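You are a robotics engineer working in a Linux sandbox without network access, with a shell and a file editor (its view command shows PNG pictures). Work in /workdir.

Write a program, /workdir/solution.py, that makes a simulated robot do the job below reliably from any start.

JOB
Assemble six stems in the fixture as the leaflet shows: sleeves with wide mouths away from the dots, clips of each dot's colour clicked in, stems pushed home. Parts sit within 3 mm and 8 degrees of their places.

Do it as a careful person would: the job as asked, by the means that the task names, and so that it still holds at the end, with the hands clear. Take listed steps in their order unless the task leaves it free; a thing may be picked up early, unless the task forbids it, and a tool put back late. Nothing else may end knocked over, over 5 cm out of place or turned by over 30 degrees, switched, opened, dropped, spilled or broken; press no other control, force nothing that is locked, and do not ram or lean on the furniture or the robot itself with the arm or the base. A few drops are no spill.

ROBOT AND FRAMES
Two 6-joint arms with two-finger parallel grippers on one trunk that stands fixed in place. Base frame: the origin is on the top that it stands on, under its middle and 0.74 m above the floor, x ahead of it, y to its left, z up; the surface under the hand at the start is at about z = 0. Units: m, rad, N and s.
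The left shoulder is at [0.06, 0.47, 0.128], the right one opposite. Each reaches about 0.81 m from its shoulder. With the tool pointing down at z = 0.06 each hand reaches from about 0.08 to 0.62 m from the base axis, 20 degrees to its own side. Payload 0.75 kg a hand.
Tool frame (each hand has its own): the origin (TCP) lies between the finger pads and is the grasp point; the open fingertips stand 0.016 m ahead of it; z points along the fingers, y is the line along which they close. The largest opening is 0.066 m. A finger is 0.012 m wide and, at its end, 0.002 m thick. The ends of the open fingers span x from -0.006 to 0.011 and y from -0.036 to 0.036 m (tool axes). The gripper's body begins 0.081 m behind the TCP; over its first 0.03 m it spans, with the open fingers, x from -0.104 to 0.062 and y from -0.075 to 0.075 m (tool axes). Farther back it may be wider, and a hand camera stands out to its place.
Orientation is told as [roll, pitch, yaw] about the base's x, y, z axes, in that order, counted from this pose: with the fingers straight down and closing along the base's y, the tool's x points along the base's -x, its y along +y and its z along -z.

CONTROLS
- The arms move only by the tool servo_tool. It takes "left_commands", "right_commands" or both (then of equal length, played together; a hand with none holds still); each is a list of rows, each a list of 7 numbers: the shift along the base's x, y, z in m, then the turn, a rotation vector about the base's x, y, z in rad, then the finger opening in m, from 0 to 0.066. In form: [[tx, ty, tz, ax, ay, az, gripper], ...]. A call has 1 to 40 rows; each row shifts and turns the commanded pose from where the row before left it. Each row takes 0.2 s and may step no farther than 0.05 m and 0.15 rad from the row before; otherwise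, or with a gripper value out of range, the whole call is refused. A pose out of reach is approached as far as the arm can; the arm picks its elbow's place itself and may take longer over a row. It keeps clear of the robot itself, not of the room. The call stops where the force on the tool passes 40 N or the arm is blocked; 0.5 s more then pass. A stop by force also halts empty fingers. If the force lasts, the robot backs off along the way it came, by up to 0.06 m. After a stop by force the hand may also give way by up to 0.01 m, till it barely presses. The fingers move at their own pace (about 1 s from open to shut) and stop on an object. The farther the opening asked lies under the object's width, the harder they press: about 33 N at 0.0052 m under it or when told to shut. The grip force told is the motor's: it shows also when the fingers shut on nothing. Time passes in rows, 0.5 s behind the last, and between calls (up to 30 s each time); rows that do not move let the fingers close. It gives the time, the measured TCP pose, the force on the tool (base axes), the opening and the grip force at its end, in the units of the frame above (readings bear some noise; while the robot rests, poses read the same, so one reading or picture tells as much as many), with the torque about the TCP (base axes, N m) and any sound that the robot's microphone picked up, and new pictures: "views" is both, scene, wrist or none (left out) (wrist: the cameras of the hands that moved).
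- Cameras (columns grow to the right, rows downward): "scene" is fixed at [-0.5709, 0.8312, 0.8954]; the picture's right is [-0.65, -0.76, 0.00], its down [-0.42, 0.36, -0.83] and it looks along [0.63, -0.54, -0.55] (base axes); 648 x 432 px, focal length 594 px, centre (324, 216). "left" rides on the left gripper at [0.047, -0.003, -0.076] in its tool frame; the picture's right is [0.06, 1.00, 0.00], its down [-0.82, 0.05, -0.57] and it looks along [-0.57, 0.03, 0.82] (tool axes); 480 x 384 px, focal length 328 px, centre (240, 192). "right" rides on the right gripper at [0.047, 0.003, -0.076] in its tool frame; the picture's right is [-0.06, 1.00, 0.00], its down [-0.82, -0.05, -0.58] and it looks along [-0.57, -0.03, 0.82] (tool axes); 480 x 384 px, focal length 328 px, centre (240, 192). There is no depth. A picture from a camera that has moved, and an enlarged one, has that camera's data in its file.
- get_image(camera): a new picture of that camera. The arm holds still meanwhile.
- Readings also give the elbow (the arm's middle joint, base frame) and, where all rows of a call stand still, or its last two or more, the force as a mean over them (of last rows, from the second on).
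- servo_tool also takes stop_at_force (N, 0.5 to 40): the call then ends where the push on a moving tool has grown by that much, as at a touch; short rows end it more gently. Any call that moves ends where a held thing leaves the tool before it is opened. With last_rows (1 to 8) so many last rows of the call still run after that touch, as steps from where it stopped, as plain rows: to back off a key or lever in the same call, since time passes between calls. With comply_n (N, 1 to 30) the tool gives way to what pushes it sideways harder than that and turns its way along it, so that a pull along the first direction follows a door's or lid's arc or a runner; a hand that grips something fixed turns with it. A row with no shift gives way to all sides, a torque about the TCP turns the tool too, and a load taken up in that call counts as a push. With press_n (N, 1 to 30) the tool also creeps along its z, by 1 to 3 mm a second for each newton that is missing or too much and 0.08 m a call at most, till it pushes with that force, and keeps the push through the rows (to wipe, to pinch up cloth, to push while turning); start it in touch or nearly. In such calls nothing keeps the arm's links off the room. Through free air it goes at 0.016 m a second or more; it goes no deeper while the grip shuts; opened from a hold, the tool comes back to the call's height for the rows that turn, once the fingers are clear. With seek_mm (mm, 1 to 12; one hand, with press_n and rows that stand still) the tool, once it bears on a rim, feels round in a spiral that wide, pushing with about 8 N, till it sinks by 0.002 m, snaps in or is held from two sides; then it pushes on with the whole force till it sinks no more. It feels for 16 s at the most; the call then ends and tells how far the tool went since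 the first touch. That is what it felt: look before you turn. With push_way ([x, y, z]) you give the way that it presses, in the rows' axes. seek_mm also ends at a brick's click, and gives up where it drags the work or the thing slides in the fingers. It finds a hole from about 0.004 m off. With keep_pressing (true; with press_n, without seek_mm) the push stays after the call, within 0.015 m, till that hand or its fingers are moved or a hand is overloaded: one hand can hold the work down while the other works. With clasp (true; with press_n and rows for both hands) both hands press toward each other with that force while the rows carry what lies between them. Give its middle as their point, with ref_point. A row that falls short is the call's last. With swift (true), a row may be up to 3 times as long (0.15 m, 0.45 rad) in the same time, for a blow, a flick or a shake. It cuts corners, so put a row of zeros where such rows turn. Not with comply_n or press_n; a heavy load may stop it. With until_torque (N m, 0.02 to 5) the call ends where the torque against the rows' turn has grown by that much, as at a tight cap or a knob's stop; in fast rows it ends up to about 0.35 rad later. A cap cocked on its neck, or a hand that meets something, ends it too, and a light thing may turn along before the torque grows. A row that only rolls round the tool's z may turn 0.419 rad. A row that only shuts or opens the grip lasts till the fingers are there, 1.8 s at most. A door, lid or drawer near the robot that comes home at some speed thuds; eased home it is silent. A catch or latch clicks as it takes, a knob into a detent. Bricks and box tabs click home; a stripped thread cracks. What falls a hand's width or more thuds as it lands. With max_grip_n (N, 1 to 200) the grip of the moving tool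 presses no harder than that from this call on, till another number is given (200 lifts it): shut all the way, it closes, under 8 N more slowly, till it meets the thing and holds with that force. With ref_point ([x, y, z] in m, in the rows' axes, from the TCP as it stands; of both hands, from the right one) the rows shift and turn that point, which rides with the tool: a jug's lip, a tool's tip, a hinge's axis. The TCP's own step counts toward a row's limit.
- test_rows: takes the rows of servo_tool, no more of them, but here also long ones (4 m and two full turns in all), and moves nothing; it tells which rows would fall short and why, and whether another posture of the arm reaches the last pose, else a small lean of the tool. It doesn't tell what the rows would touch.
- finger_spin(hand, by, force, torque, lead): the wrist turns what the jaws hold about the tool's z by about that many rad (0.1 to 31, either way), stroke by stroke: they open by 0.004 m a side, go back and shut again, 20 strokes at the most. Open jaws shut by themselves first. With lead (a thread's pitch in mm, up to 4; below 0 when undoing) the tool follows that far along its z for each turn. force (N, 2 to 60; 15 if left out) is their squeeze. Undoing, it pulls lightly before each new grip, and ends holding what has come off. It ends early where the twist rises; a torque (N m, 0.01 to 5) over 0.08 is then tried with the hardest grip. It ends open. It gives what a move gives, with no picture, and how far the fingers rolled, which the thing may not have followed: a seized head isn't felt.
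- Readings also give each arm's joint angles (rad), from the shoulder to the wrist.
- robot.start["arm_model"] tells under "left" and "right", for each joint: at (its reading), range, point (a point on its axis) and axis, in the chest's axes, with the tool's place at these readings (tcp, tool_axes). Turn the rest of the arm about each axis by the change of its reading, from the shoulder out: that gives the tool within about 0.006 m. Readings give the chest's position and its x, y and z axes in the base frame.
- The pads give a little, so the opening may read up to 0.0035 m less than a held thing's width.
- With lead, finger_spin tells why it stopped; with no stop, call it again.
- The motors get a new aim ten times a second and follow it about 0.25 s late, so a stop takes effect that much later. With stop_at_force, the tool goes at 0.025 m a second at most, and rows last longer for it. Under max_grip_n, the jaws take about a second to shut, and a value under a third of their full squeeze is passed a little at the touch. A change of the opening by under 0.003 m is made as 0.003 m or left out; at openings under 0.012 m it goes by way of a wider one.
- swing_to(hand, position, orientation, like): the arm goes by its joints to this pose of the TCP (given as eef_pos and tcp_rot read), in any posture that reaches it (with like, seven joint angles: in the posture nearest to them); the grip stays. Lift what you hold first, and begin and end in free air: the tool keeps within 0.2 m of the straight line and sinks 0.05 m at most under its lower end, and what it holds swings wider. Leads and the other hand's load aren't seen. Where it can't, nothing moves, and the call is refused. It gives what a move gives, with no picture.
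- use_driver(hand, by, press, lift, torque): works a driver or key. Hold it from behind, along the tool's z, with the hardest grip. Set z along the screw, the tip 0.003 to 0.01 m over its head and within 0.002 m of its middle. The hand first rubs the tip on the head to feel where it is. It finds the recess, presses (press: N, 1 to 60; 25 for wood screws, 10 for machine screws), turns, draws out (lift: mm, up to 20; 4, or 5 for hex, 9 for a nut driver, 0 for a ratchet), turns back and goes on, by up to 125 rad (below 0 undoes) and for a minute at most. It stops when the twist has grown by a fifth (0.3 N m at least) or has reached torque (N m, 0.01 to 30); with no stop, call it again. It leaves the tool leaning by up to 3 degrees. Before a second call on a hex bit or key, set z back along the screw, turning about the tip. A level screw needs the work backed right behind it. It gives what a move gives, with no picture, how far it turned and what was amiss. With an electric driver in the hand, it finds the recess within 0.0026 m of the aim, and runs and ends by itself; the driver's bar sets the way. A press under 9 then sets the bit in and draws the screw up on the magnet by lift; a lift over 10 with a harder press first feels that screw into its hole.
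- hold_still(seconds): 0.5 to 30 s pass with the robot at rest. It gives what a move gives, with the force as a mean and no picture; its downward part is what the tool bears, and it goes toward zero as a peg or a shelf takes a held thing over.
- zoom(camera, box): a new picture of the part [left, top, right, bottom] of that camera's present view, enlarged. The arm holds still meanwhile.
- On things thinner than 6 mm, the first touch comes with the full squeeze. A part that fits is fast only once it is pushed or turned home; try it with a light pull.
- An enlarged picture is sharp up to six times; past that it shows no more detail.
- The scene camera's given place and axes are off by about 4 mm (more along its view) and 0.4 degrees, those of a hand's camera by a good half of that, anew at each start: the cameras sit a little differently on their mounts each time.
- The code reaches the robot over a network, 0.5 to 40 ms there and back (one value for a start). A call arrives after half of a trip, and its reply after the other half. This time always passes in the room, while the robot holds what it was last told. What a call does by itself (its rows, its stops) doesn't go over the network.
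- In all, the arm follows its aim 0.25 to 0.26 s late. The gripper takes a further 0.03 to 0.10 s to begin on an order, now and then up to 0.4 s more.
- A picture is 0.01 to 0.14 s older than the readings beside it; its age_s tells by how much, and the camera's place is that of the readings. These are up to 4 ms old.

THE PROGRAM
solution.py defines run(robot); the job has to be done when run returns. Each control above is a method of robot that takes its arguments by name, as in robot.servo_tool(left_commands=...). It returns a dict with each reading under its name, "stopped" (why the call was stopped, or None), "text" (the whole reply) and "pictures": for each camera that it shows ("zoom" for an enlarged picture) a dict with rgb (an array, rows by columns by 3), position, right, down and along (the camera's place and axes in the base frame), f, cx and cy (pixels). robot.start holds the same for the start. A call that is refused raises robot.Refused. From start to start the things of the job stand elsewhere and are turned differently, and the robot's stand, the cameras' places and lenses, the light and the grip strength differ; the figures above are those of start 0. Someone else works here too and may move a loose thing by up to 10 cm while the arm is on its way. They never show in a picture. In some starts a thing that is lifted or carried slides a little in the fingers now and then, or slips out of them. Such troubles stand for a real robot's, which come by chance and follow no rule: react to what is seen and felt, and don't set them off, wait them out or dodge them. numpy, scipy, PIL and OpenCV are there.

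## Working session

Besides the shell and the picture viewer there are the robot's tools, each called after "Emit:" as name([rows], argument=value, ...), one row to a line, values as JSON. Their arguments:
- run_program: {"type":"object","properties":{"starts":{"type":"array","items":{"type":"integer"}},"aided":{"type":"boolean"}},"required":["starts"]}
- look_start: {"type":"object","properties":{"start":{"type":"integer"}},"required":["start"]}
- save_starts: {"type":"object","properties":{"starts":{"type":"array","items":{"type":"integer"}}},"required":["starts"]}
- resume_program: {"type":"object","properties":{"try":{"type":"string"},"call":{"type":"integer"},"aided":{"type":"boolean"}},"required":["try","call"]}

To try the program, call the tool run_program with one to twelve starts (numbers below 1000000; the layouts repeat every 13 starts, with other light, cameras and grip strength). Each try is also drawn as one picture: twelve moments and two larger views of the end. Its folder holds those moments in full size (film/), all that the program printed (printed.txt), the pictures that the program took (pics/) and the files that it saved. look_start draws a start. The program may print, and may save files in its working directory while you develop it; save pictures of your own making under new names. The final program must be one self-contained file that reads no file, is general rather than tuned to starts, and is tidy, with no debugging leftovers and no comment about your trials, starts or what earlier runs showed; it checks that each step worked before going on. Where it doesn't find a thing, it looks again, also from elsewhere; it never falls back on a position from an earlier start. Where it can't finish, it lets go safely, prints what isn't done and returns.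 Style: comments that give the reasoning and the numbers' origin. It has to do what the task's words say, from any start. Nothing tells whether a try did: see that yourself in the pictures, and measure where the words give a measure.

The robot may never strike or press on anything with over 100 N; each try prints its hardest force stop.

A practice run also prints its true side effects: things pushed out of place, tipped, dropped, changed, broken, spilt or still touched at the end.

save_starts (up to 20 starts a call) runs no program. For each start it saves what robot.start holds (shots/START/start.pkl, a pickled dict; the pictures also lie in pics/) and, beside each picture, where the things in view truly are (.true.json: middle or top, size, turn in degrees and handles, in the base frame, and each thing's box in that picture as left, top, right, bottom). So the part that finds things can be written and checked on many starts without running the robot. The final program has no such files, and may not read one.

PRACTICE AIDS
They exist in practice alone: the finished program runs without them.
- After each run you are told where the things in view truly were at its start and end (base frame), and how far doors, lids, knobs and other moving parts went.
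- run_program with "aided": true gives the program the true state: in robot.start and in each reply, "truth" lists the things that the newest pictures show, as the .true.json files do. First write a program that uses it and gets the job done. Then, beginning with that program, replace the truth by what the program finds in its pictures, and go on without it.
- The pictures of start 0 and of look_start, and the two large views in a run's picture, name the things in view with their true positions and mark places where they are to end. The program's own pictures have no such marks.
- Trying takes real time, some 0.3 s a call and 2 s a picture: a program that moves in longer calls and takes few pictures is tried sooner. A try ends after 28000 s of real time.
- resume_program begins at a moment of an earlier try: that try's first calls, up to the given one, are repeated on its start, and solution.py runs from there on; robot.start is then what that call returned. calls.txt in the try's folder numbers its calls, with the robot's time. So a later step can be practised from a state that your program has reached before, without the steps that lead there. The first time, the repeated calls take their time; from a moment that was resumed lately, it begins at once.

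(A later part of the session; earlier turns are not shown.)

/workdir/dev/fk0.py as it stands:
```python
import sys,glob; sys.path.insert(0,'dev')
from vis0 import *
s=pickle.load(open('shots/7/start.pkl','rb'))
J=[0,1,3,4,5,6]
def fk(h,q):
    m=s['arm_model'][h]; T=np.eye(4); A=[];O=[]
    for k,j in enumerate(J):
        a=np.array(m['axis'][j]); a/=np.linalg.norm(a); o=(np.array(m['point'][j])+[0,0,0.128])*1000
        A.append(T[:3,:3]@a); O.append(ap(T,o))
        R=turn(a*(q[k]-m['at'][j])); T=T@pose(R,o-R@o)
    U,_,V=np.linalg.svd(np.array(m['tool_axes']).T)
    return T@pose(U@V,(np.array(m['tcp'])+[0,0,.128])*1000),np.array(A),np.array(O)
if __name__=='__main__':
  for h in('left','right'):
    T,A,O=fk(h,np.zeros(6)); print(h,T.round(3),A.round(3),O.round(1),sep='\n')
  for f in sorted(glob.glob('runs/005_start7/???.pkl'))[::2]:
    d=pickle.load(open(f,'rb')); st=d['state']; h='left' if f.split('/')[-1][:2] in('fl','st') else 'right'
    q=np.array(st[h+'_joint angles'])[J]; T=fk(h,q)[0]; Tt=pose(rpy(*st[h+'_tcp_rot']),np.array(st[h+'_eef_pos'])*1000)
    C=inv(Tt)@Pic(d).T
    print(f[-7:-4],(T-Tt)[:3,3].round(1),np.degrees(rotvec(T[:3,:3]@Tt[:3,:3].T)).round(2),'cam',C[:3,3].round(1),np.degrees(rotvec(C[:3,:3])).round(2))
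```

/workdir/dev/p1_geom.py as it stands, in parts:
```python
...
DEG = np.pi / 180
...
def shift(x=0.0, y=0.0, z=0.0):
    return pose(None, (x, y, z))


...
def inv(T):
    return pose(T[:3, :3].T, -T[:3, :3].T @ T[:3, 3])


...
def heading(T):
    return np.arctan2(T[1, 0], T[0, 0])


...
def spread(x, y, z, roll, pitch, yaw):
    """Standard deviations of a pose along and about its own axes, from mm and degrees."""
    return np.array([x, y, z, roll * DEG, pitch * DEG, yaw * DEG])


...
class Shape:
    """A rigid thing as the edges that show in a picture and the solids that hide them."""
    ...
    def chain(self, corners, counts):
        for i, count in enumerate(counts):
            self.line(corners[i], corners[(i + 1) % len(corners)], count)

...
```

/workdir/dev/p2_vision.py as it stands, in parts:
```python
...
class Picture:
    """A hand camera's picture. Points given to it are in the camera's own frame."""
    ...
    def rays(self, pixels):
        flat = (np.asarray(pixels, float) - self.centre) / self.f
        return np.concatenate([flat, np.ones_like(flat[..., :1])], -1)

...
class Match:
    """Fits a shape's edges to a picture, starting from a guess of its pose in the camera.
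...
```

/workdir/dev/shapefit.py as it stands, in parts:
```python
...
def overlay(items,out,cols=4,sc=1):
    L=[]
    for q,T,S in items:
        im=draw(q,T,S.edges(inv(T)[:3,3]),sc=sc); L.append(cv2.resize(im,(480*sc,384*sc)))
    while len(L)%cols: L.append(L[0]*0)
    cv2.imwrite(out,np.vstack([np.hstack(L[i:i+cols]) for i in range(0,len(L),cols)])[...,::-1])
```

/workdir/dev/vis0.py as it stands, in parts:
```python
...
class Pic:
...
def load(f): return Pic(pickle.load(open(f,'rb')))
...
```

View /workdir/tmp/b.png

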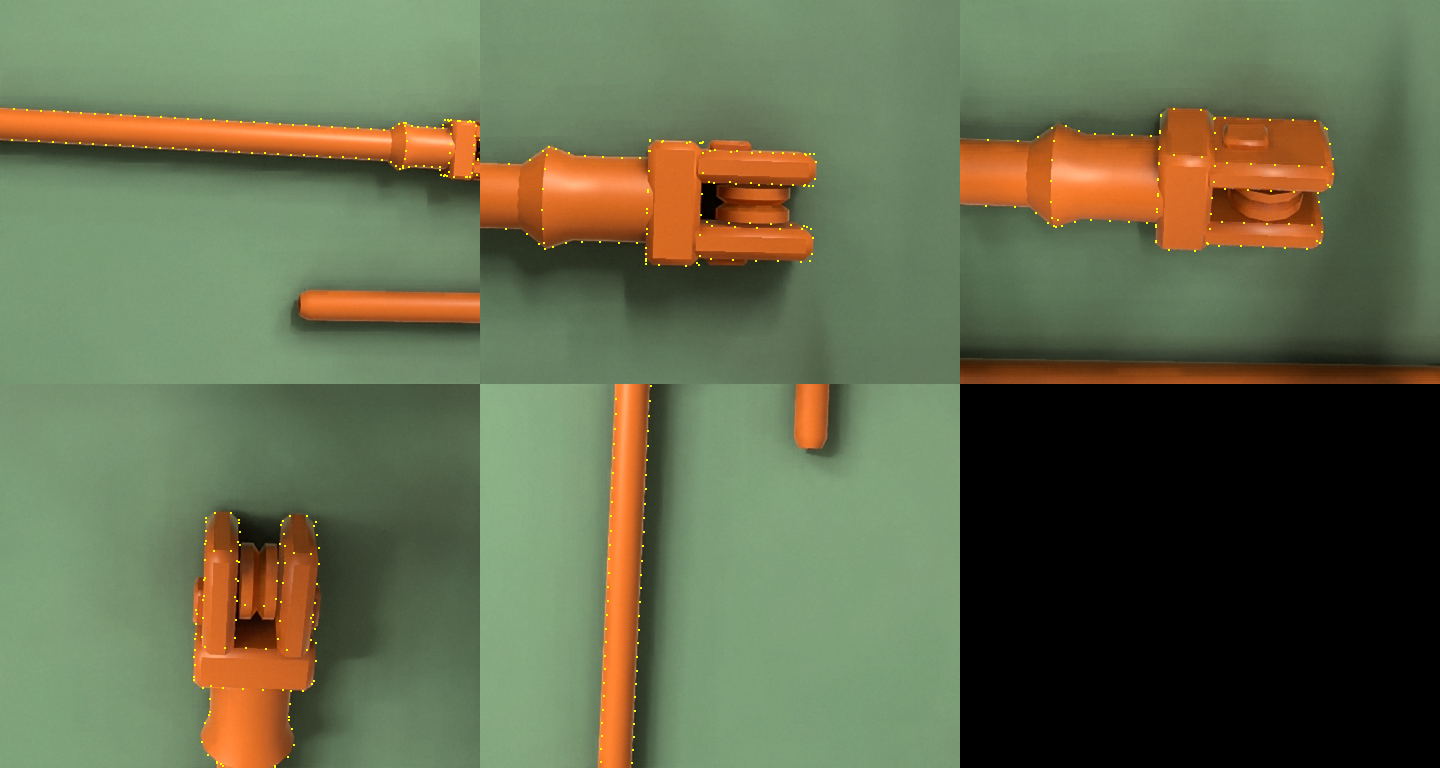

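View /workdir/tmp/a.png

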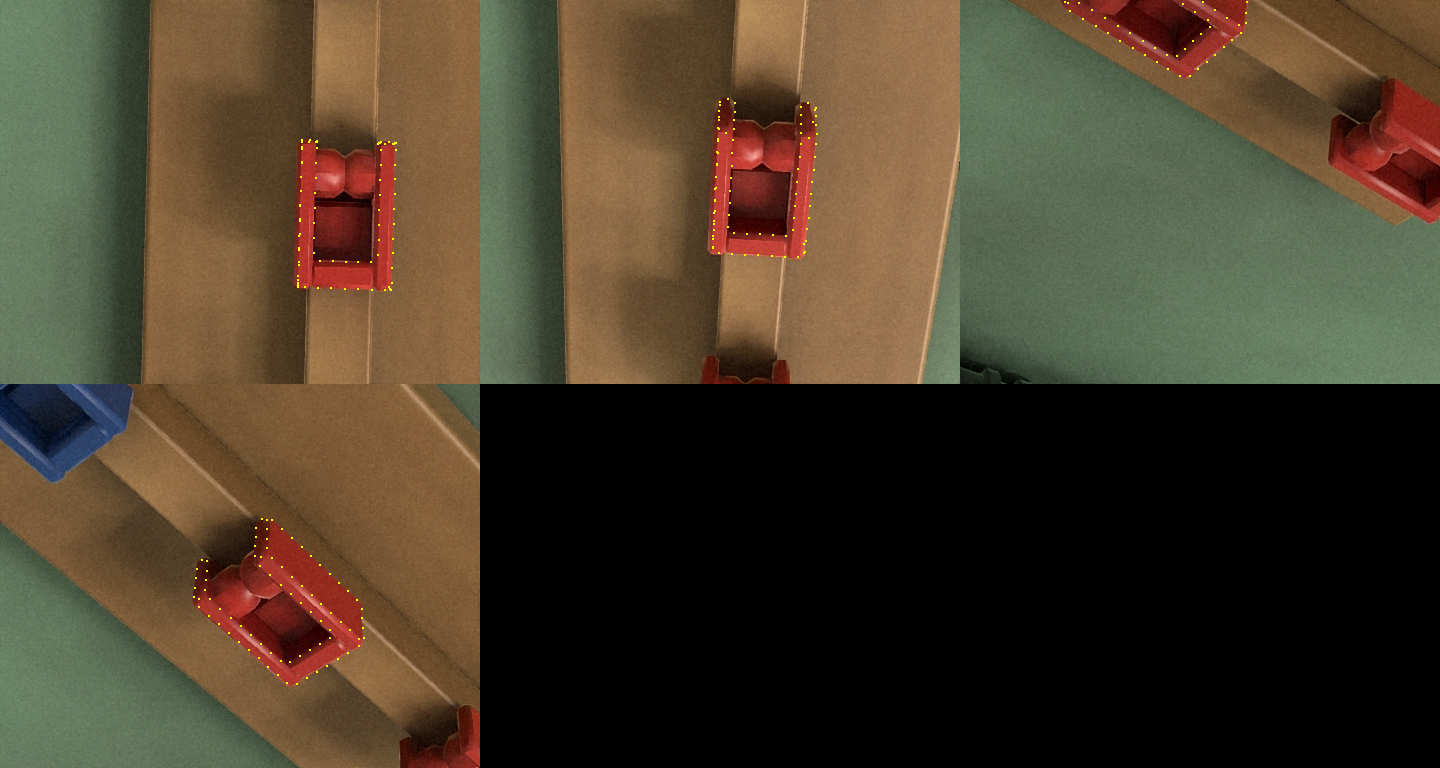

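```bash
cd /workdir; cat dev/err1.py; python3 dev/err1.py | tail -30; python3 - <<'EOF'
import json,glob,numpy as np
for i in range(13):
    T={}
    for f in glob.glob(f'shots/{i}/**/*.true.json',recursive=True):
        d=json.load(open(f)); d=d if isinstance(d,list) else d.get('things',d)
        for t in d: T[(t['name'],tuple(t['centre']))]=t
    st=[t for t in T.values() if 'stem' in t['name']]; sl=[t for t in T.values() if 'sleeve' in t['name']]
    f=lambda t,y:f"{np.hypot(t['centre'][0]-.06,t['centre'][1]-y)*1000:.0f}"
    print(i,'stems r',sorted(f(t,.47) for t in st),'sleeves r',sorted(f(t,-.47) for t in sl),set(t['name'] for t in T.values() if not any(k in t['name'] for k in('stem','sleeve','clip'))))
EOF
```

```text
import sys,glob; sys.path.insert(0,'dev')
from fk0 import *
np.set_printoptions(suppress=True,linewidth=200)
D=pickle.load(open('tmp/err.pkl','rb')); F=pose(None,[310,4,0])
for h in('right','left'):
    ks=[k for k in D if k[0]==h[0]]
    C=[inv(D[k]['tool'])@D[k]['cam'] for k in ks]
    # mount in tool frame + offset in base frame
    A=np.vstack([np.hstack([D[k]['tool'][:3,:3],np.eye(3)]) for k in ks]); b=np.concatenate([D[k]['cam'][:3,3]-D[k]['tool'][:3,3] for k in ks])
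    x,res,*_=np.linalg.lstsq(A,b); print('mount',x.round(2),np.std(A@x-b))
    M=pose(Rot.from_matrix([c[:3,:3] for c in C]).mean().as_matrix(),x[:3])
    Y=[];X=[]
    for k in ks:
        d=D[k]; Tw=F@inv(d['T'])@inv(M); Tt=d['tool']
        e=np.r_[(Tw-Tt)[:3,3],rotvec(Tw[:3,:3]@Tt[:3,:3].T)*200]
        _,Ax,O=fk(h,d['q']); p=Tt[:3,3]
        Jm=np.vstack([np.cross(Ax,p-O).T/200,Ax.T])
        sag=Jm*(-np.cross(Ax,(p+O[4])/2-O)[:,2]/300)
        G=np.zeros((6,4)); G[:3,:3]=np.eye(3); G[:3,3]=np.cross([0,0,1],p-F[:3,3])/200; G[5,3]=1
        Tl=np.kron(np.eye(2),Tt[:3,:3])
        X.append(np.hstack([Jm,sag[:,1:5],G,Tl])); Y.append(e)
        if k[1]=='b': print(k,round(d['score'],2),(Tt[:3,3]).round(1),e[:3].round(2),np.degrees(e[3:]/200).round(2))
    X=np.array(X);Y=np.array(Y); a=np.array([k[1]=='a' and D[k]['score']>.5 for k in ks]); print(a.sum())
    for nm,cols in[('joints+F',[*range(6),*range(10,14)]),('+sag',[*range(14)]),('+tool',[*range(20)]),('tool only',[*range(10,20)]),('nosag',[*range(6),*range(10,20)])]:
        A=X[a][:,:,cols].reshape(-1,len(cols)); x=np.linalg.solve(A.T@A+1e-3*np.eye(len(cols)),A.T@Y[a].ravel()); r=(Y[a].ravel()-A@x).reshape(-1,6)
        print(nm,x.round(1),'res',r.std(0).round(2))
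lb00 0.69 [299.4  35.   95.8] [-4.66 -0.43 -7.35] [ 1.66 -2.59  0.3 ]
lb01 0.7 [303.8  35.4  95. ] [-4.54 -0.48 -7.39] [ 1.69 -2.55  0.24]
lb02 0.67 [307.4  34.9  95.1] [-4.5  -0.45 -7.5 ] [ 1.67 -2.55  0.32]
lb03 0.67 [308.1  33.8  95. ] [-4.51 -0.5  -7.38] [ 1.67 -2.54  0.23]
lb04 0.66 [305.9  34.9  92. ] [-4.38 -0.4  -7.28] [ 1.64 -2.51  0.34]
lb05 0.66 [301.3  35.9  87. ] [-4.26 -0.27 -7.44] [ 1.68 -2.57  0.25]
lb06 0.67 [302.1  35.2  90.6] [-4.51 -0.37 -7.58] [ 1.76 -2.5   0.26]
lb07 0.65 [302.2  35.   88.8] [-4.41 -0.47 -7.2 ] [ 1.63 -2.54  0.33]
lb08 0.66 [299.5  38.   88. ] [-4.44 -0.38 -7.54] [ 1.65 -2.52  0.14]
lb09 0.67 [298.   40.7  88.1] [-4.39 -0.39 -7.32] [ 1.64 -2.52  0.21]
lb10 0.67 [296.1  44.2  89.2] [-4.35 -0.27 -7.25] [ 1.64 -2.55  0.21]
lb11 0.69 [296.2  44.3  90. ] [-4.33 -0.34 -7.26] [ 1.67 -2.64  0.21]
lb12 0.69 [297.8  41.6  95. ] [-4.33 -0.47 -7.34] [ 1.65 -2.46  0.25]
lb13 0.7 [299.7  38.1  95.7] [-4.38 -0.4  -7.27] [ 1.68 -2.53  0.28]
lb14 0.68 [298.2  40.9  88.9] [-4.41 -0.43 -7.22] [ 1.59 -2.59  0.17]
lb15 0.68 [299.9  38.1  94.9] [-4.51 -0.53 -7.38] [ 1.65 -2.55  0.21]
lb16 0.69 [299.8  38.1  97.7] [-4.49 -0.47 -7.4 ] [ 1.67 -2.51  0.25]
lb17 0.7 [299.7  37.9 100.5] [-4.38 -0.34 -7.21] [ 1.69 -2.54  0.28]
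lb18 0.71 [299.5  38.1 103.3] [-4.24 -0.56 -7.48] [ 1.76 -2.61  0.29]
lb19 0.7 [300.5  36.  103.3] [-4.34 -0.21 -7.44] [ 1.67 -2.58  0.32]
lb20 0.7 [301.6  34.6 102.8] [-4.49 -0.65 -7.14] [ 1.64 -2.56  0.32]
lb21 0.68 [301.4  34.5  99.9] [-4.34 -0.6  -7.31] [ 1.72 -2.52  0.32]
lb22 0.69 [299.6  37.5 100. ] [-4.33 -0.44 -7.48] [ 1.7  -2.5   0.28]
lb23 0.68 [301.4  34.8  99.8] [-4.55 -0.7  -7.33] [ 1.67 -2.49  0.31]
24
joints+F [  4.3   1.6  -3.  -10.8   2.2   4.   -3.1  -0.3  -7.7   3.3] res [1.19 1.09 0.9  0.59 0.42 0.52]
+sag [  4.2  -1.9   6.1 -10.7   2.2   3.4   1.2  -7.6  -3.8  -7.3  -2.3  -2.   -9.1   3.7] res [0.92 1.05 0.85 0.51 0.55 0.49]
+tool [  4.1   0.7   5.5 -11.    0.5   2.    0.5  -6.8  -1.3   7.5  -2.5   0.5  -2.4   1.1  -0.8  -2.5   3.1   0.3   0.   -4. ] res [0.37 0.44 0.84 0.38 0.36 0.3 ]
tool only [-1.3 -0.2 -1.4 -5.  -0.6 -4.8  5.6 -7.3  1.7 -7.3] res [0.75 1.43 1.95 4.94 3.07 2.45]
nosag [  4.1   2.5  -1.8 -11.    0.    0.9  -3.1   1.6  -0.3   1.1  -0.9  -2.4   3.6   0.3  -0.1  -5.2] res [0.39 0.48 0.88 0.44 0.4  0.26]
0 stems r ['234', '242', '328', '381', '406', '514'] sleeves r ['202', '291', '379', '436', '464', '483'] set()
1 stems r ['298', '309', '330', '334', '435', '553'] sleeves r ['188', '243', '295', '405', '483', '515'] set()
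2 stems r ['146', '242', '265', '288', '339', '473'] sleeves r ['264', '310', '318', '381', '389', '415'] {'cordless inspection lamp'}
3 stems r ['182', '328', '328', '404', '411', '595'] sleeves r ['226', '356', '378', '436', '450', '604'] set()
4 stems r ['229', '248', '277', '333', '348', '434'] sleeves r ['207', '270', '346', '350', '407', '439'] set()
5 stems r ['266', '306', '370', '370', '405', '506'] sleeves r ['230', '252', '295', '389', '403', '477'] set()
6 stems r ['164', '288', '305', '359', '368', '454'] sleeves r ['182', '214', '283', '412', '459', '553'] {'cordless inspection lamp'}
7 stems r ['206', '257', '289', '292', '368', '433'] sleeves r ['243', '249', '368', '395', '454', '480'] set()
8 stems r ['212', '256', '305', '394', '404', '442'] sleeves r ['267', '375', '392', '422', '426', '457'] {'cordless inspection lamp'}
9 stems r ['277', '295', '328', '420', '454', '509'] sleeves r ['331', '363', '433', '449', '476', '548'] {'cordless inspection lamp'}
10 stems r ['192', '282', '387', '413', '475', '566'] sleeves r ['199', '289', '383', '385', '485', '536'] set()
11 stems r ['145', '273', '369', '413', '414', '446'] sleeves r ['273', '350', '365', '393', '407', '491'] set()
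12 stems r ['210', '244', '264', '307', '429', '492'] sleeves r ['153', '332', '420', '471', '488', '569'] {'cordless inspection lamp'}
```

```bash
cd /workdir; cat tmp/lay.py | head -30; python3 - <<'EOF'
import pickle,numpy as np
o=pickle.load(open('runs/009_start7/out.pkl','rb')); print(type(o),len(o)); 
x=o[0] if isinstance(o,list) else list(o.items())[0]; print(str(x)[:600])
EOF
sed -n '/^def run/,$p' solution.py
```

```text
import json,numpy as np,cv2,pickle
S=0.45
tiles=[]
for i in range(13):
    T={}
    for c in['scene','left','right']:
        for t in json.load(open(f'shots/{i}/pics/000_{c}.true.json'))['things']:
            T[(t['name'],tuple(t['centre']))]=t
    im=np.full((400,560,3),255,np.uint8)
    f=lambda x,y:(int(280-y*1000*S),int(340-x*1000*S))
    for sh in(0.47,-0.47): cv2.circle(im,f(0.06,sh),int(100*S),(0,0,0),1)
    cv2.circle(im,f(0,0),int(50*S),(0,0,0),1)
    print(i,{(t['name'],tuple(t['size']),t['tilt']) for t in T.values()},len(T))
    for t in T.values():
        x,y,_=t['centre'];a=np.radians(t['yaw']);L=t['size'][0]/2
        col={'sleeve':(90,90,90),'stem':(0,120,255)}.get(t['name'].split()[-1],(255,0,0))
        cv2.line(im,f(x-L*np.cos(a),y-L*np.sin(a)),f(x+L*np.cos(a),y+L*np.sin(a)),col,int(t['size'][1]*1000*S*.8))
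        cv2.circle(im,f(x-L*np.cos(a),y-L*np.sin(a)),3,(0,0,255),-1)
    cv2.putText(im,str(i),(10,30),0,1,(0,0,0),2); cv2.rectangle(im,(0,0),(559,399),(0,0,0))
    tiles.append(im)
    s=pickle.load(open(f'shots/{i}/start.pkl','rb'))
    print('   ',[(t['name'][:3],t['centre'][:2],t['yaw']) for t in T.values() if 'clip' in t['name']], s['pictures']['left']['f'],s['pictures']['right']['f'],s['pictures']['scene']['f'])
while len(tiles)%4: tiles.append(tiles[0]*0)
cv2.imwrite('tmp/a.png',cv2.resize(np.vstack([np.hstack(tiles[i:i+4]) for i in range(0,16,4)]),None,fx=.85,fy=.85,interpolation=cv2.INTER_AREA))
<class 'list'> 224
(array([-0.0410629 ,  0.10711746, -0.16335024, -0.01169421,  0.03857717,
       -0.05261757]), array([ 1.11728597,  0.56573778,  1.12979115,  0.01132523,  1.46433683,
       -0.44268174]), array([ 1.07805582,  0.67458543,  0.96837454,  0.00234876,  1.49845619,
       -0.50286808]))
def run(robot):
    b=B(robot); d=np.radians; h='right'; K=Kin(robot.start,h); out=[]; rng=np.random.default_rng(1)
    DB=np.array([4.5,12,6,3,2,5])*1e-3; e=np.zeros(6)
    def rd():
        p,R=b.pose(h); T=pose(R,p*1000); return T,K.ik(T,np.array(b.last[h+'_joint angles'])[K.J])
    def cmd(dq,step=0.04,hold=0):
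        nonlocal e
        T,q=rd(); g=gap(K.fk(q)[0],K.fk(q+dq)[0]); b.rel(h,g[:3]/1000,g[3:],step=step,hold=hold); T1,q1=rd()
        e=np.clip(e+dq-(q1-q),-DB,DB); mv=np.abs(q1-q)>0.006; e[mv]=(np.sign(q1-q)*DB)[mv]
        out.append((dq,q,q1))
    def comp(dq,thr):
        return np.where(np.abs(dq)>thr,dq+np.sign(dq)*DB-e,0)
    b.go(h,[0.28,-0.01,0.12],rpy(0,0,d(90)))
    for mode in ['plain','comp','wrist','wristg']:
      for trial in range(7):
        G=pose(rpy(0,0,d(90)),[rng.uniform(190,430),rng.uniform(-20,0),80])
        T,q=rd(); dq=K.ik(shift(z=25)@G,q)-q; cmd(dq)
        T,q=rd(); dq=K.ik(G,q)-q; cmd(dq if mode=='plain' else comp(dq,0.001),step=.008)
        s=''
        for it in range(7):
            T,q=rd(); g=gap(T,G); s+=f' {g[0]:4.1f},{g[1]:4.1f},{g[2]:4.1f}|'
            if it==6: break
            J=K.fk(q)[1]; dq=np.linalg.solve(J,g)
            if mode=='plain': cmd(dq)
            elif mode=='comp' or abs(g[2])>1 or norm(g[:2])>3: cmd(comp(dq,np.array([1,1.5,1.5,1.5,1.5,4])*1e-3))
            else:
                dq=np.zeros(6); dq[3:]=np.linalg.solve(J[[0,1,5]][:,3:],g[[0,1,5]])
                cmd(comp(dq,np.array([1,1,1,1,1,6])*1e-3) if mode=='wrist' else dq)
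        print(mode,s,np.round(g[3:]/DEG,1))
    pickle.dump(out,open('out.pkl','wb'))
```

```bash
cd /workdir; python3 - <<'EOF'
import pickle,numpy as np
np.set_printoptions(suppress=True,linewidth=200,precision=3)
o=pickle.load(open('runs/009_start7/out.pkl','rb'))
for i,(dq,q,q1) in enumerate(o):
    e=q1-q-dq
    if np.abs(e).max()>0.03: print(i,'dq',dq,'q',q,'got',q1-q)
EOF
cat runs/009_start7/printed.txt | head -40; head -5 runs/009_start7/calls.txt
```

```text
32 dq [ 0.096 -0.224  0.336  0.002 -0.096  0.096] q [ 0.948  0.844  0.723 -0.002  1.559 -0.624] got [ 0.103 -0.192  0.328  0.003 -0.093  0.098]
57 dq [ 0.005  0.032  0.055  0.002 -0.082  0.01 ] q [ 1.15   0.554  1.19  -0.001  1.413 -0.42 ] got [ 0.007  0.001  0.055  0.001 -0.088  0.007]
97 dq [ 0.013  0.389 -0.665 -0.013  0.297 -0.009] q [ 0.906  0.88   0.565  0.007  1.677 -0.653] got [ 0.009  0.094 -0.075 -0.005 -0.005 -0.007]
99 dq [-0.004  0.066 -0.151  0.011  0.071  0.   ] q [ 0.914  1.073  0.313 -0.005  1.77  -0.664] got [-0.005  0.048 -0.107  0.009  0.054 -0.001]
100 dq [ 0.009  0.549 -1.118 -0.01   0.559  0.01 ] q [ 0.909  1.121  0.206  0.004  1.825 -0.665] got [ 0.002 -0.541  1.089 -0.006 -0.562  0.01 ]
101 dq [-0.009  0.305 -0.586  0.008  0.301 -0.018] q [ 0.912  0.58   1.295 -0.003  1.263 -0.654] got [-0.     0.274 -0.549  0.01   0.283 -0.009]
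102 dq [-0.001  0.143 -0.297 -0.014  0.15   0.   ] q [ 0.911  0.854  0.746  0.008  1.546 -0.664] got [-0.003  0.206 -0.391 -0.015  0.201 -0.004]
103 dq [ 0.009  0.055 -0.146  0.013  0.071  0.012] q [ 0.909  1.06   0.355 -0.007  1.747 -0.667] got [ 0.     0.016 -0.092  0.015  0.04   0.004]
104 dq [-21.776   6.547  -9.211  47.021  -4.861 -66.026] q [ 0.909  1.076  0.264  0.008  1.786 -0.663] got [ 0.423 -1.104  1.94  -0.548 -0.056  1.758]
106 dq [ 0.017 -0.049 -0.01  -0.022  0.006  0.016] q [ 1.044  0.673  1.104  0.015  1.398 -0.525] got [ 0.009 -0.015 -0.019 -0.017  0.008  0.012]
113 dq [-0.017  0.042  0.076  0.009 -0.079  0.008] q [ 1.234  0.533  1.189 -0.009  1.406 -0.353] got [-0.014  0.01   0.087  0.009 -0.085  0.008]
131 dq [ 0.    -0.029  0.     0.008 -0.011  0.   ] q [ 1.03   0.736  0.945 -0.002  1.474 -0.543] got [-0.     0.002 -0.003  0.003 -0.008 -0.003]
185 dq [ 0.005  0.035  0.077  0.004 -0.085  0.003] q [ 1.068  0.659  0.98  -0.005  1.501 -0.501] got [ 0.001  0.     0.091  0.006 -0.096  0.002]
201 dq [-0.003  0.005  0.075 -0.006 -0.071 -0.005] q [ 1.011  0.765  0.811  0.006  1.566 -0.559] got [ 0.     0.012  0.041 -0.    -0.058 -0.007]
217 dq [-0.009  0.043  0.055 -0.005 -0.08   0.012] q [ 1.208  0.481  1.294  0.001  1.369 -0.374] got [-0.01   0.012  0.06  -0.004 -0.08   0.005]
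plain  -1.5,-2.8,-7.1|  0.3, 0.3, 0.3|  0.4, 0.4, 0.7|  0.9, 0.2, 1.3|  1.1, 0.6, 1.4|  0.3, 0.7, 1.5| -1.3, 0.0, 1.5| [-0.1  0.2  0.1]
plain  -0.6, 2.5,-0.1| -0.1, 2.2,-0.3| -0.1, 0.5,-2.7| -0.3,-0.5,-3.1|  0.8,-0.5,-1.9| -0.0, 0.3, 0.8| -0.5,-1.7, 0.4| [-0.2  0.2 -0.2]
plain   1.1,-3.9,-11.5|  0.4,-0.0, 0.9|  0.9, 3.8, 4.1| -0.3, 0.3, 0.7| -1.3,-1.5, 0.6| -1.4,-1.6, 0.6|  0.1, 0.6, 3.3| [ 0.3 -0.3  0.1]
plain  -0.3,-0.5,11.4| -0.4, 0.2, 0.8|  0.0, 1.0,-0.2|  0.6, 1.7,-0.4| -1.1,-0.4,-7.4| -0.5, 0.1,-5.6| -2.4,-2.2,-3.8| [-0.7  0.6 -0. ]
plain   2.2, 0.3,-0.6|  0.6, 1.3,-0.6| -1.5,-0.8, 0.5|  0.1, 2.7, 0.3| -0.2,-0.2,-1.2| -0.9,-0.3,-1.4| -0.2, 2.2,-1.1| [ 0.3  0.  -0. ]
plain   0.7,-2.9, 3.5| -0.3,-0.5, 4.4|  0.2, 1.3, 3.9| -0.1, 2.0, 1.9| -1.6,-0.2,-0.9|  0.3, 0.9,-1.9| -1.5,-0.3,-0.6| [-0.3  0.3  0.1]
plain   1.7, 1.1,-2.3|  2.0, 2.2,-2.0|  1.0, 0.1,-3.5| -0.2, 0.1,-1.6| -1.0,-0.2, 0.4| -1.7,-1.9, 2.3| -0.6, 0.3, 4.7| [ 0.3 -0.1  0.2]
comp  -0.1,-2.5,-3.9|  1.0, 0.9, 0.2|  0.2, 0.7, 2.0|  1.0, 0.9, 1.3| -0.7,-1.1,-0.9|  0.9, 1.2,-1.1| -1.4, 0.2,-1.1| [-0.1  0.4 -0.1]
comp  -1.8, 1.3,-2.1| -0.1, 0.1, 0.9| -0.1, 1.8,-0.7| -0.5,-0.3,-1.0|  0.1,-2.0, 0.1|  0.4,-0.3, 0.8|  0.4, 1.2, 1.1| [ 0.2 -0.1 -0.2]
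comp   1.1,-0.5,-3.4|  1.3, 0.3, 1.6|  0.5,-0.6, 0.1|  0.1,-2.4,-1.8|  0.4,-0.2, 0.0| -0.5, 1.1, 0.0| -0.7, 0.8,-0.3| [0.  0.  0.1]
comp   1.7,-3.2, 1.4|  0.2, 1.2, 2.7|  1.0,-0.4, 1.2| -0.9,-0.7, 0.1| -0.1, 1.6,-0.6| -1.9,-0.7, 2.5|  0.6,-0.2,-5.6| [-0.1 -0.1  0.1]
comp  -2.4, 3.0,-0.6| -0.6, 2.3,-1.5| -1.2,-1.4,-1.4|  1.5, 0.5, 0.8| -1.4, 1.2,-0.6| -0.1,-1.1, 2.7| -0.8, 0.3,-1.0| [0.3 0.2 0.1]
comp   6.9, 3.5, 0.5|  3.6, 2.4, 5.9|  1.9, 2.2, 2.8| 53.6,68.5,23.6| 16.4,17.5, 8.4|  1.2, 5.4,10.8|  0.9, 0.1,-7.1| [-1.   0.2 -0.1]
comp   0.9, 3.9,15.9| -0.1,-0.3, 2.6|  0.9,-1.9,-1.4|  0.1, 1.5, 0.4|  0.6, 1.3,-0.1|  0.2,-1.0, 1.8| -1.7, 1.2,-0.4| [ 0.3  0.3 -0. ]
wrist  -2.2, 2.5,-0.3|  0.5, 1.9, 1.8|  0.4,-0.8,-0.1| -0.4,-2.1,-0.7|  0.3, 1.5,-1.1| -0.5,-1.5,-0.3|  0.8, 0.5,-0.4| [ 0.3 -0.3  0.4]
wrist   1.2,-2.3,-2.3|  0.6,-0.7, 0.7|  1.3, 1.3, 2.6| -0.5, 0.5, 0.0|  0.2,-1.1,-0.3| -1.1, 0.4,-1.3| -3.0,-0.2,-0.2| [-0.2  0.4  0.5]
wrist   1.3,-1.9,-2.2|  0.7, 1.7, 2.8|  0.0,-0.5, 2.7| -1.4, 0.0, 0.5|  0.6,-0.3, 0.3| -0.8,-0.5,-1.5| -0.5, 1.7,-2.0| [ 0.1  0.1 -0.2]
wrist   0.7, 0.3, 0.4|  1.0, 0.5, 2.7|  0.7, 0.6, 1.8| -0.9,-1.3, 1.1| -1.6,-0.2,-2.1| -0.2, 0.9,-1.9| -1.1,-0.4,-0.1| [-0.3  0.2  0.3]
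wrist  -1.7, 0.5,-1.3| -0.7, 0.9, 1.4| -0.4,-0.7,-0.1| -0.1,-1.4,-2.1|  0.5, 2.1,-1.8|  1.0, 1.1, 2.2| -0.1,-1.2, 0.2| [-0.2  0.   0.2]
wrist   0.0,-1.4,-2.2|  0.9, 0.7, 1.3| -0.5, 2.2, 2.1| -2.2, 0.7, 1.5|  0.0,-0.8,-0.5|  0.2,-0.4,-0.8| -0.2, 0.8,-0.9| [ 0.1  0.5 -0.1]
wrist   0.8,-2.0,-0.8| -0.1, 2.7, 1.5|  0.0,-0.4, 4.3| -0.9,-0.2,-0.8|  0.5, 1.3,-1.1| -1.5,-1.5,-1.5|  0.3,-1.0,-1.8| [-0.4 -0.1 -0.2]
wristg  -0.9, 1.8, 0.7|  0.5, 0.8, 0.9|  1.1,-1.6, 1.4| -1.1, 2.0, 1.3|  2.2, 0.6, 1.4|  0.8,-0.6,-2.8| -1.6, 0.4, 3.1| [0.2 0.5 0.2]
wristg   4.6,-3.1, 2.7| -1.2, 1.8,-2.1| -0.4,-0.5,-1.3|  1.2,-1.2, 2.1|  1.4,-0.3,-1.8| -1.2, 0.5,-0.4| -0.7, 1.4, 3.0| [ 0.2  0.1 -0.1]
wristg  -1.3, 1.7,-1.3|  0.4, 1.4, 1.1|  1.7,-0.8, 0.4| -1.4, 0.2, 0.1| -0.9, 0.7, 0.3| -0.2, 0.3, 0.4| -0.2, 0.2, 0.4| [ 0.3 -0.5  0.1]
wristg  -2.0, 1.7, 0.2| -0.1, 0.4, 0.5|  0.6,-0.1, 0.2|  0.8, 0.2, 1.2| -0.1, 1.8, 1.2|  0.3, 0.5, 1.0|  0.2,-0.0, 0.7| [-0.1 -0.1  0.3]
wristg   1.0,-3.9,-2.7|  1.1, 0.2, 3.2|  1.0, 0.8, 0.4|  0.7, 1.9, 0.3| -1.3,-1.6, 0.2|  0.8,-0.1,-0.3|  0.6, 0.5,-0.3| [-0.5 -0.1  0.2]
wristg   0.3, 0.9,-1.6| -0.0,-0.1, 0.5|  0.5, 0.6, 1.8|  1.2, 1.3, 1.5| -0.5,-0.3, 1.3| -0.5,-0.4,-1.2|  0.2, 0.1,-0.1| [ 0.   0.  -0.2]
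wristg  -1.0, 0.8,-2.3|  0.9, 1.3, 1.6| -0.4,-1.5, 0.5|  0.1,-1.3, 0.5| -0.2, 0.4, 0.5| -0.2, 0.4, 0.5|  0.1, 0.7, 0.4| [ 0.9  0.  -0.2]
1 3.3 s servo_tool
2 4.1 s servo_tool
3 5.2 s servo_tool
4 5.9 s servo_tool
5 6.6 s servo_tool
```

```bash
cd /workdir; python3 - <<'EOF'
import cv2,numpy as np,json
L=[]
for i in [1,2,3,4,5,6,8,9,10,11,12,7]:
    im=cv2.imread(f'shots/{i}/pics/000_scene.png'); im=cv2.resize(im,(486,324),interpolation=cv2.INTER_AREA); cv2.putText(im,str(i),(5,25),0,.9,(0,255,255),2); L.append(im)
    for t in json.load(open(f'shots/{i}/pics/000_scene.true.json'))['things']:
        if 'lamp' in t['name']: print(i,t['centre'],t['size'])
cv2.imwrite('tmp/a.png',np.vstack([np.hstack(L[i:i+4]) for i in(0,4,8)]))
EOF
```

```text
2 [0.051, 0.739, 0.238] [0.17, 0.374, 0.456]
6 [0.051, 0.739, 0.238] [0.17, 0.374, 0.456]
8 [0.051, 0.739, 0.238] [0.17, 0.374, 0.456]
9 [0.1, 0.739, 0.238] [0.17, 0.374, 0.456]
12 [0.1, 0.739, 0.238] [0.17, 0.374, 0.456]
```

View /workdir/tmp/a.png

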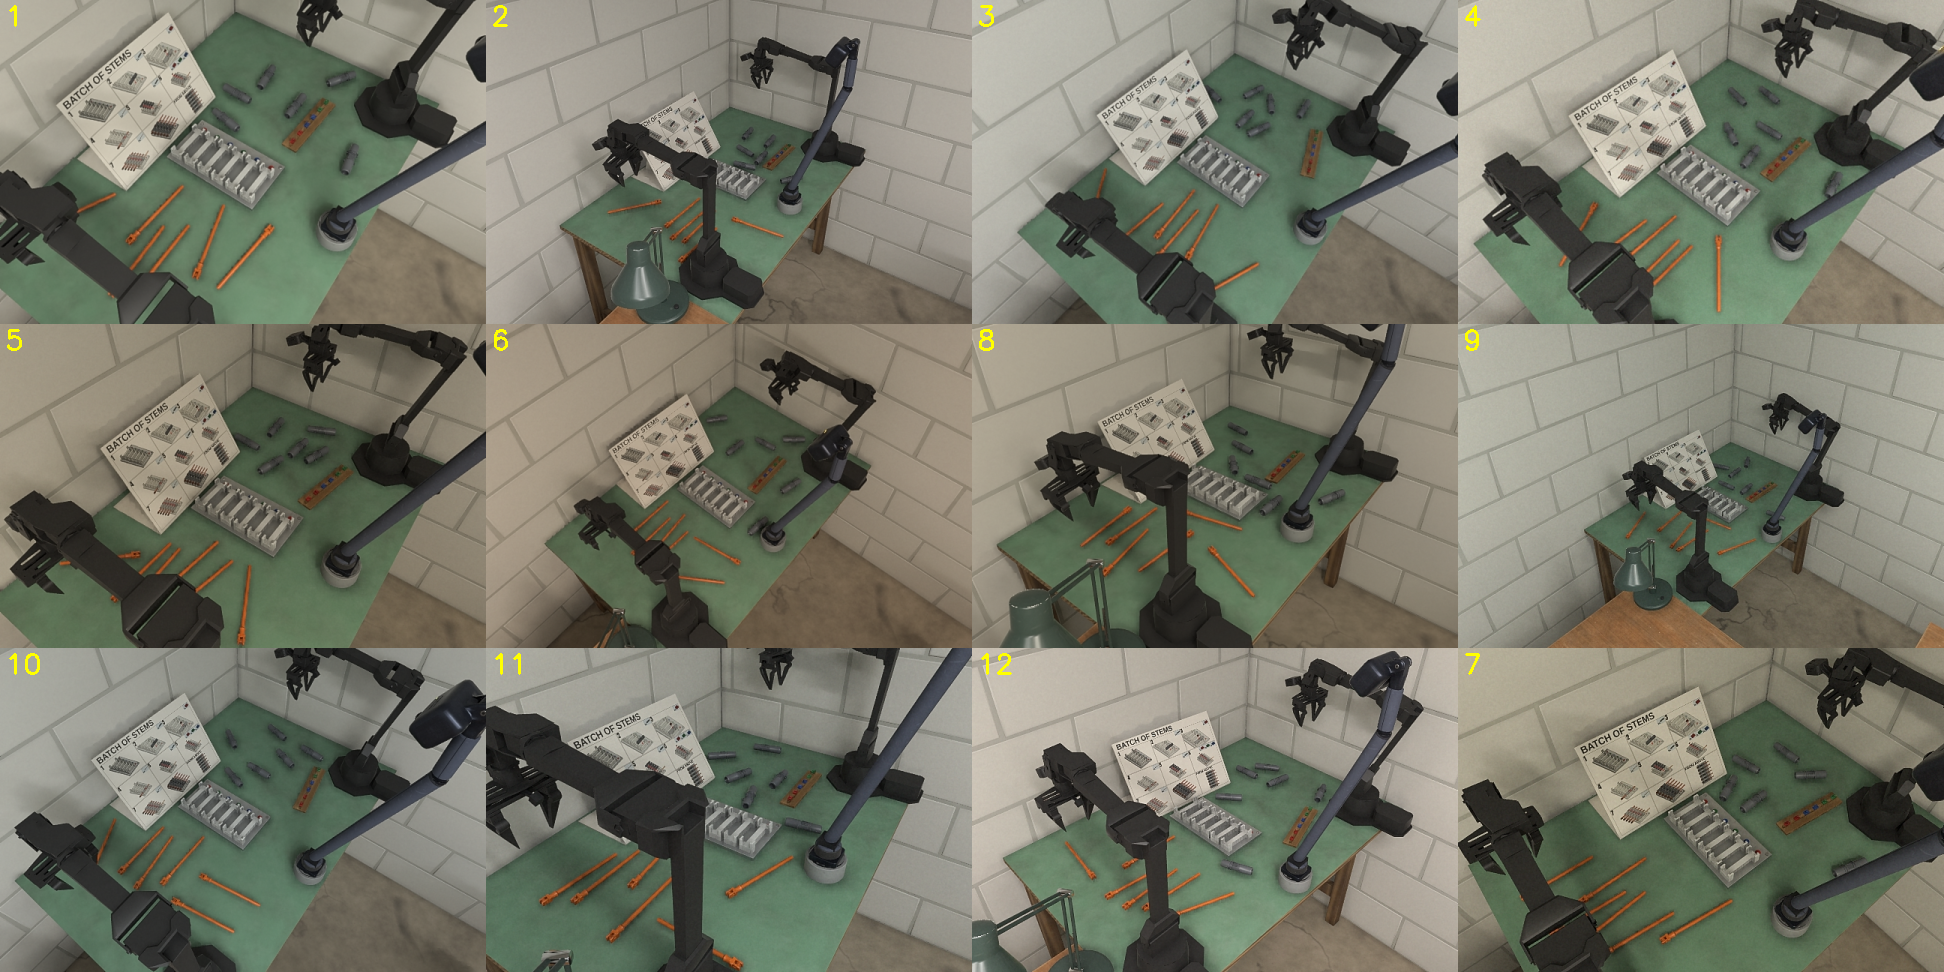

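```bash
cd /workdir; cat > dev/leaf.py <<'EOF'
from parts import *
from fixfit import model as fmodel
q=Pic(pickle.load(open('shots/7/start.pkl','rb'))['pictures']['scene']); P=Picture(q.d)
def hit(uv,ax,v):
    d=q.T[:3,:3]@P.rays(uv); return q.T[:3,3]+d*(v-q.T[ax,3])/d[ax]
a,b=hit([216,253],2,0),hit([367,144],2,0); print(a,b,hit([156,125],1,a[1]),hit([323,53],1,b[1]))
def leaf(p,q=None):
    S=Shape(); S.chain([(0,p['w'],0),(p['d'],p['w'],p['h']),(p['d'],-p['w'],p['h']),(0,-p['w'],0)],[40,40,40,40]); return S
E,B=fmodel(pickle.load(open('tmp/fix.pkl','rb'))[0]); FX=Shape(); FX.marks=E; FX.boxes=B
par=dict(w=(a[1]-b[1])/2,d=hit([156,125],1,a[1])[0]-a[0],h=hit([156,125],1,a[1])[2]); print(par); it=[]
for i in range(13):
    q=Pic(pickle.load(open(f'shots/{i}/start.pkl','rb'))['pictures']['scene']); P=Picture(q.d); q.mask=P.free==0
    m=Match(P,leaf(par),inv(q.T)@shift(a[0],(a[1]+b[1])/2,0),np.diag(spread(20,20,4,.5,.5,3)**2)); X=q.T@m.pose
    f=Match(P,FX,inv(q.T)@shift(310,0,0),np.diag(spread(15,15,4,.5,.5,3)**2)); F=q.T@f.pose
    print(i,round(m.score,2),X[:3,3].round(),round(heading(X)/DEG,1),'fix',round(f.score,2),F[:3,3].round(),round(heading(F)/DEG,1)); it.append((q,m.pose,leaf(par)))
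overlay(it[:8],'tmp/a.png')
EOF
cd /workdir; python3 dev/leaf.py
```

```text
[488.90246705 211.32155566   0.        ] [ 528.74595411 -278.56800849    0.        ] [615.95564801 211.32155566 297.03260129] [ 711.25108934 -278.56800849  179.28196095]
{'w': np.float64(244.9447820721196), 'd': np.float64(127.05318095059818), 'h': np.float64(297.03260129317516)}
0 0.48 [489. -26.   1.] 7.3 fix 0.6 [308.  -3.   0.] 0.0
1 0.6 [543. -32.  -7.] 0.3 fix 0.79 [362.   1.   2.] -0.5
2 0.54 [466.   5.  -0.] 10.4 fix 0.61 [312.  -2.   0.] -0.2
3 0.59 [542. -33.  -6.] -0.2 fix 0.75 [362.   5.   3.] 0.2
4 0.51 [491. -37.   2.] -0.2 fix 0.77 [315.  -1.   3.] -0.2
5 0.52 [492. -52. -12.] 1.4 fix 0.79 [312.   4.   3.] -0.2
6 0.64 [499. -22.  -4.] -2.9 fix 0.75 [318.  -0.   2.] 0.2
7 0.58 [483. -31.   1.] -1.0 fix 0.82 [308.   6.   0.] -0.2
8 0.39 [485. -37.   1.] 2.7 fix 0.67 [322. -14.   8.] -0.0
9 0.49 [508.  -9.  -4.] 1.0 fix 0.61 [348.  18.  -1.] -0.3
10 0.54 [536. -39.   2.] 0.2 fix 0.77 [360.  -3.   3.] 0.0
11 0.41 [471.  28.  -8.] 3.1 fix 0.58 [324.   6.  -0.] 0.2
12 0.47 [520. -21.  -4.] 6.2 fix 0.74 [360.  16.   0.] 0.2
```

```bash
cd /workdir; python3 -c "
import cv2
a=cv2.imread('shots/7/pics/000_scene.png')[30:270,130:450]; cv2.imwrite('tmp/a.png',cv2.resize(a,None,fx=3,fy=3,interpolation=cv2.INTER_CUBIC))"
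```

```text
(no output)
```

View /workdir/tmp/a.png

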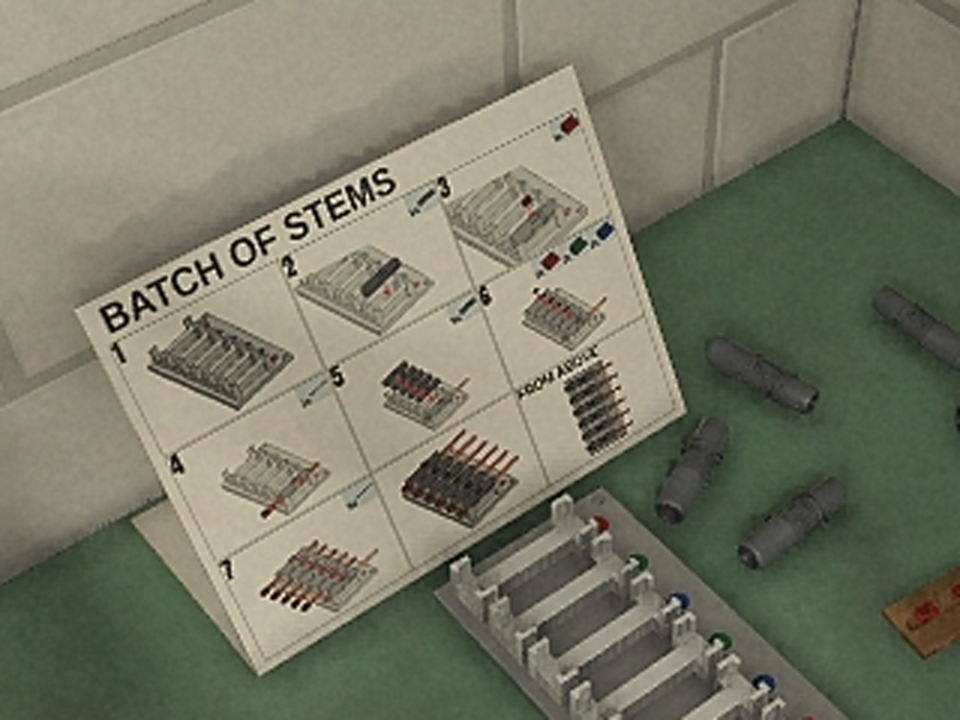

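```bash
cd /workdir; sed -i 's/\[216,253\]/[216.7,255]/; s/\[367,144\]/[358.7,167.5]/; s/\[156,125\]/[155,133]/g; s/\[323,53\]/[320.7,51.7]/' dev/leaf.py; sed -i 's/^def leaf/print(hit([174,203],2,0),hit([412,69],2,0))\ndef leaf/' dev/leaf.py; python3 dev/leaf.py
```

```text
[483.38011802 212.97888685   0.        ] [ 480.4092569  -207.13843559    0.        ] [633.97107809 212.97888685 263.16834074] [ 631.49693483 -207.13843559  261.59431481]
[674.15533619 212.49411523   0.        ] [ 674.79768858 -587.91841987    0.        ]
{'w': np.float64(210.0586612174538), 'd': np.float64(150.59096007007827), 'h': np.float64(263.1683407445897)}
0 0.72 [534. -22.   2.] 0.3 fix 0.6 [308.  -3.   0.] 0.0
1 0.95 [539.   3.   1.] -0.0 fix 0.79 [362.   1.   2.] -0.5
2 0.75 [486.  -3.   4.] -0.6 fix 0.61 [312.  -2.   0.] -0.2
3 0.96 [537.   2.   3.] -0.3 fix 0.75 [362.   5.   3.] 0.2
4 0.95 [490.  -5.   4.] -0.7 fix 0.77 [315.  -1.   3.] -0.2
5 0.96 [483. -20.   2.] 2.1 fix 0.79 [312.   4.   3.] -0.2
6 0.97 [495.  12.   4.] -2.4 fix 0.75 [318.  -0.   2.] 0.2
7 0.96 [484.   3.  -0.] -0.6 fix 0.82 [308.   6.   0.] -0.2
8 0.74 [498. -34.  12.] 1.2 fix 0.67 [322. -14.   8.] -0.0
9 0.82 [526.   7.  -0.] -1.3 fix 0.61 [348.  18.  -1.] -0.3
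10 0.96 [535.  -6.   3.] -0.4 fix 0.77 [360.  -3.   3.] 0.0
11 0.63 [498. -14.  -1.] -1.3 fix 0.58 [324.   6.  -0.] 0.2
12 0.74 [516. -24.   4.] -2.6 fix 0.74 [360.  16.   0.] 0.2
```

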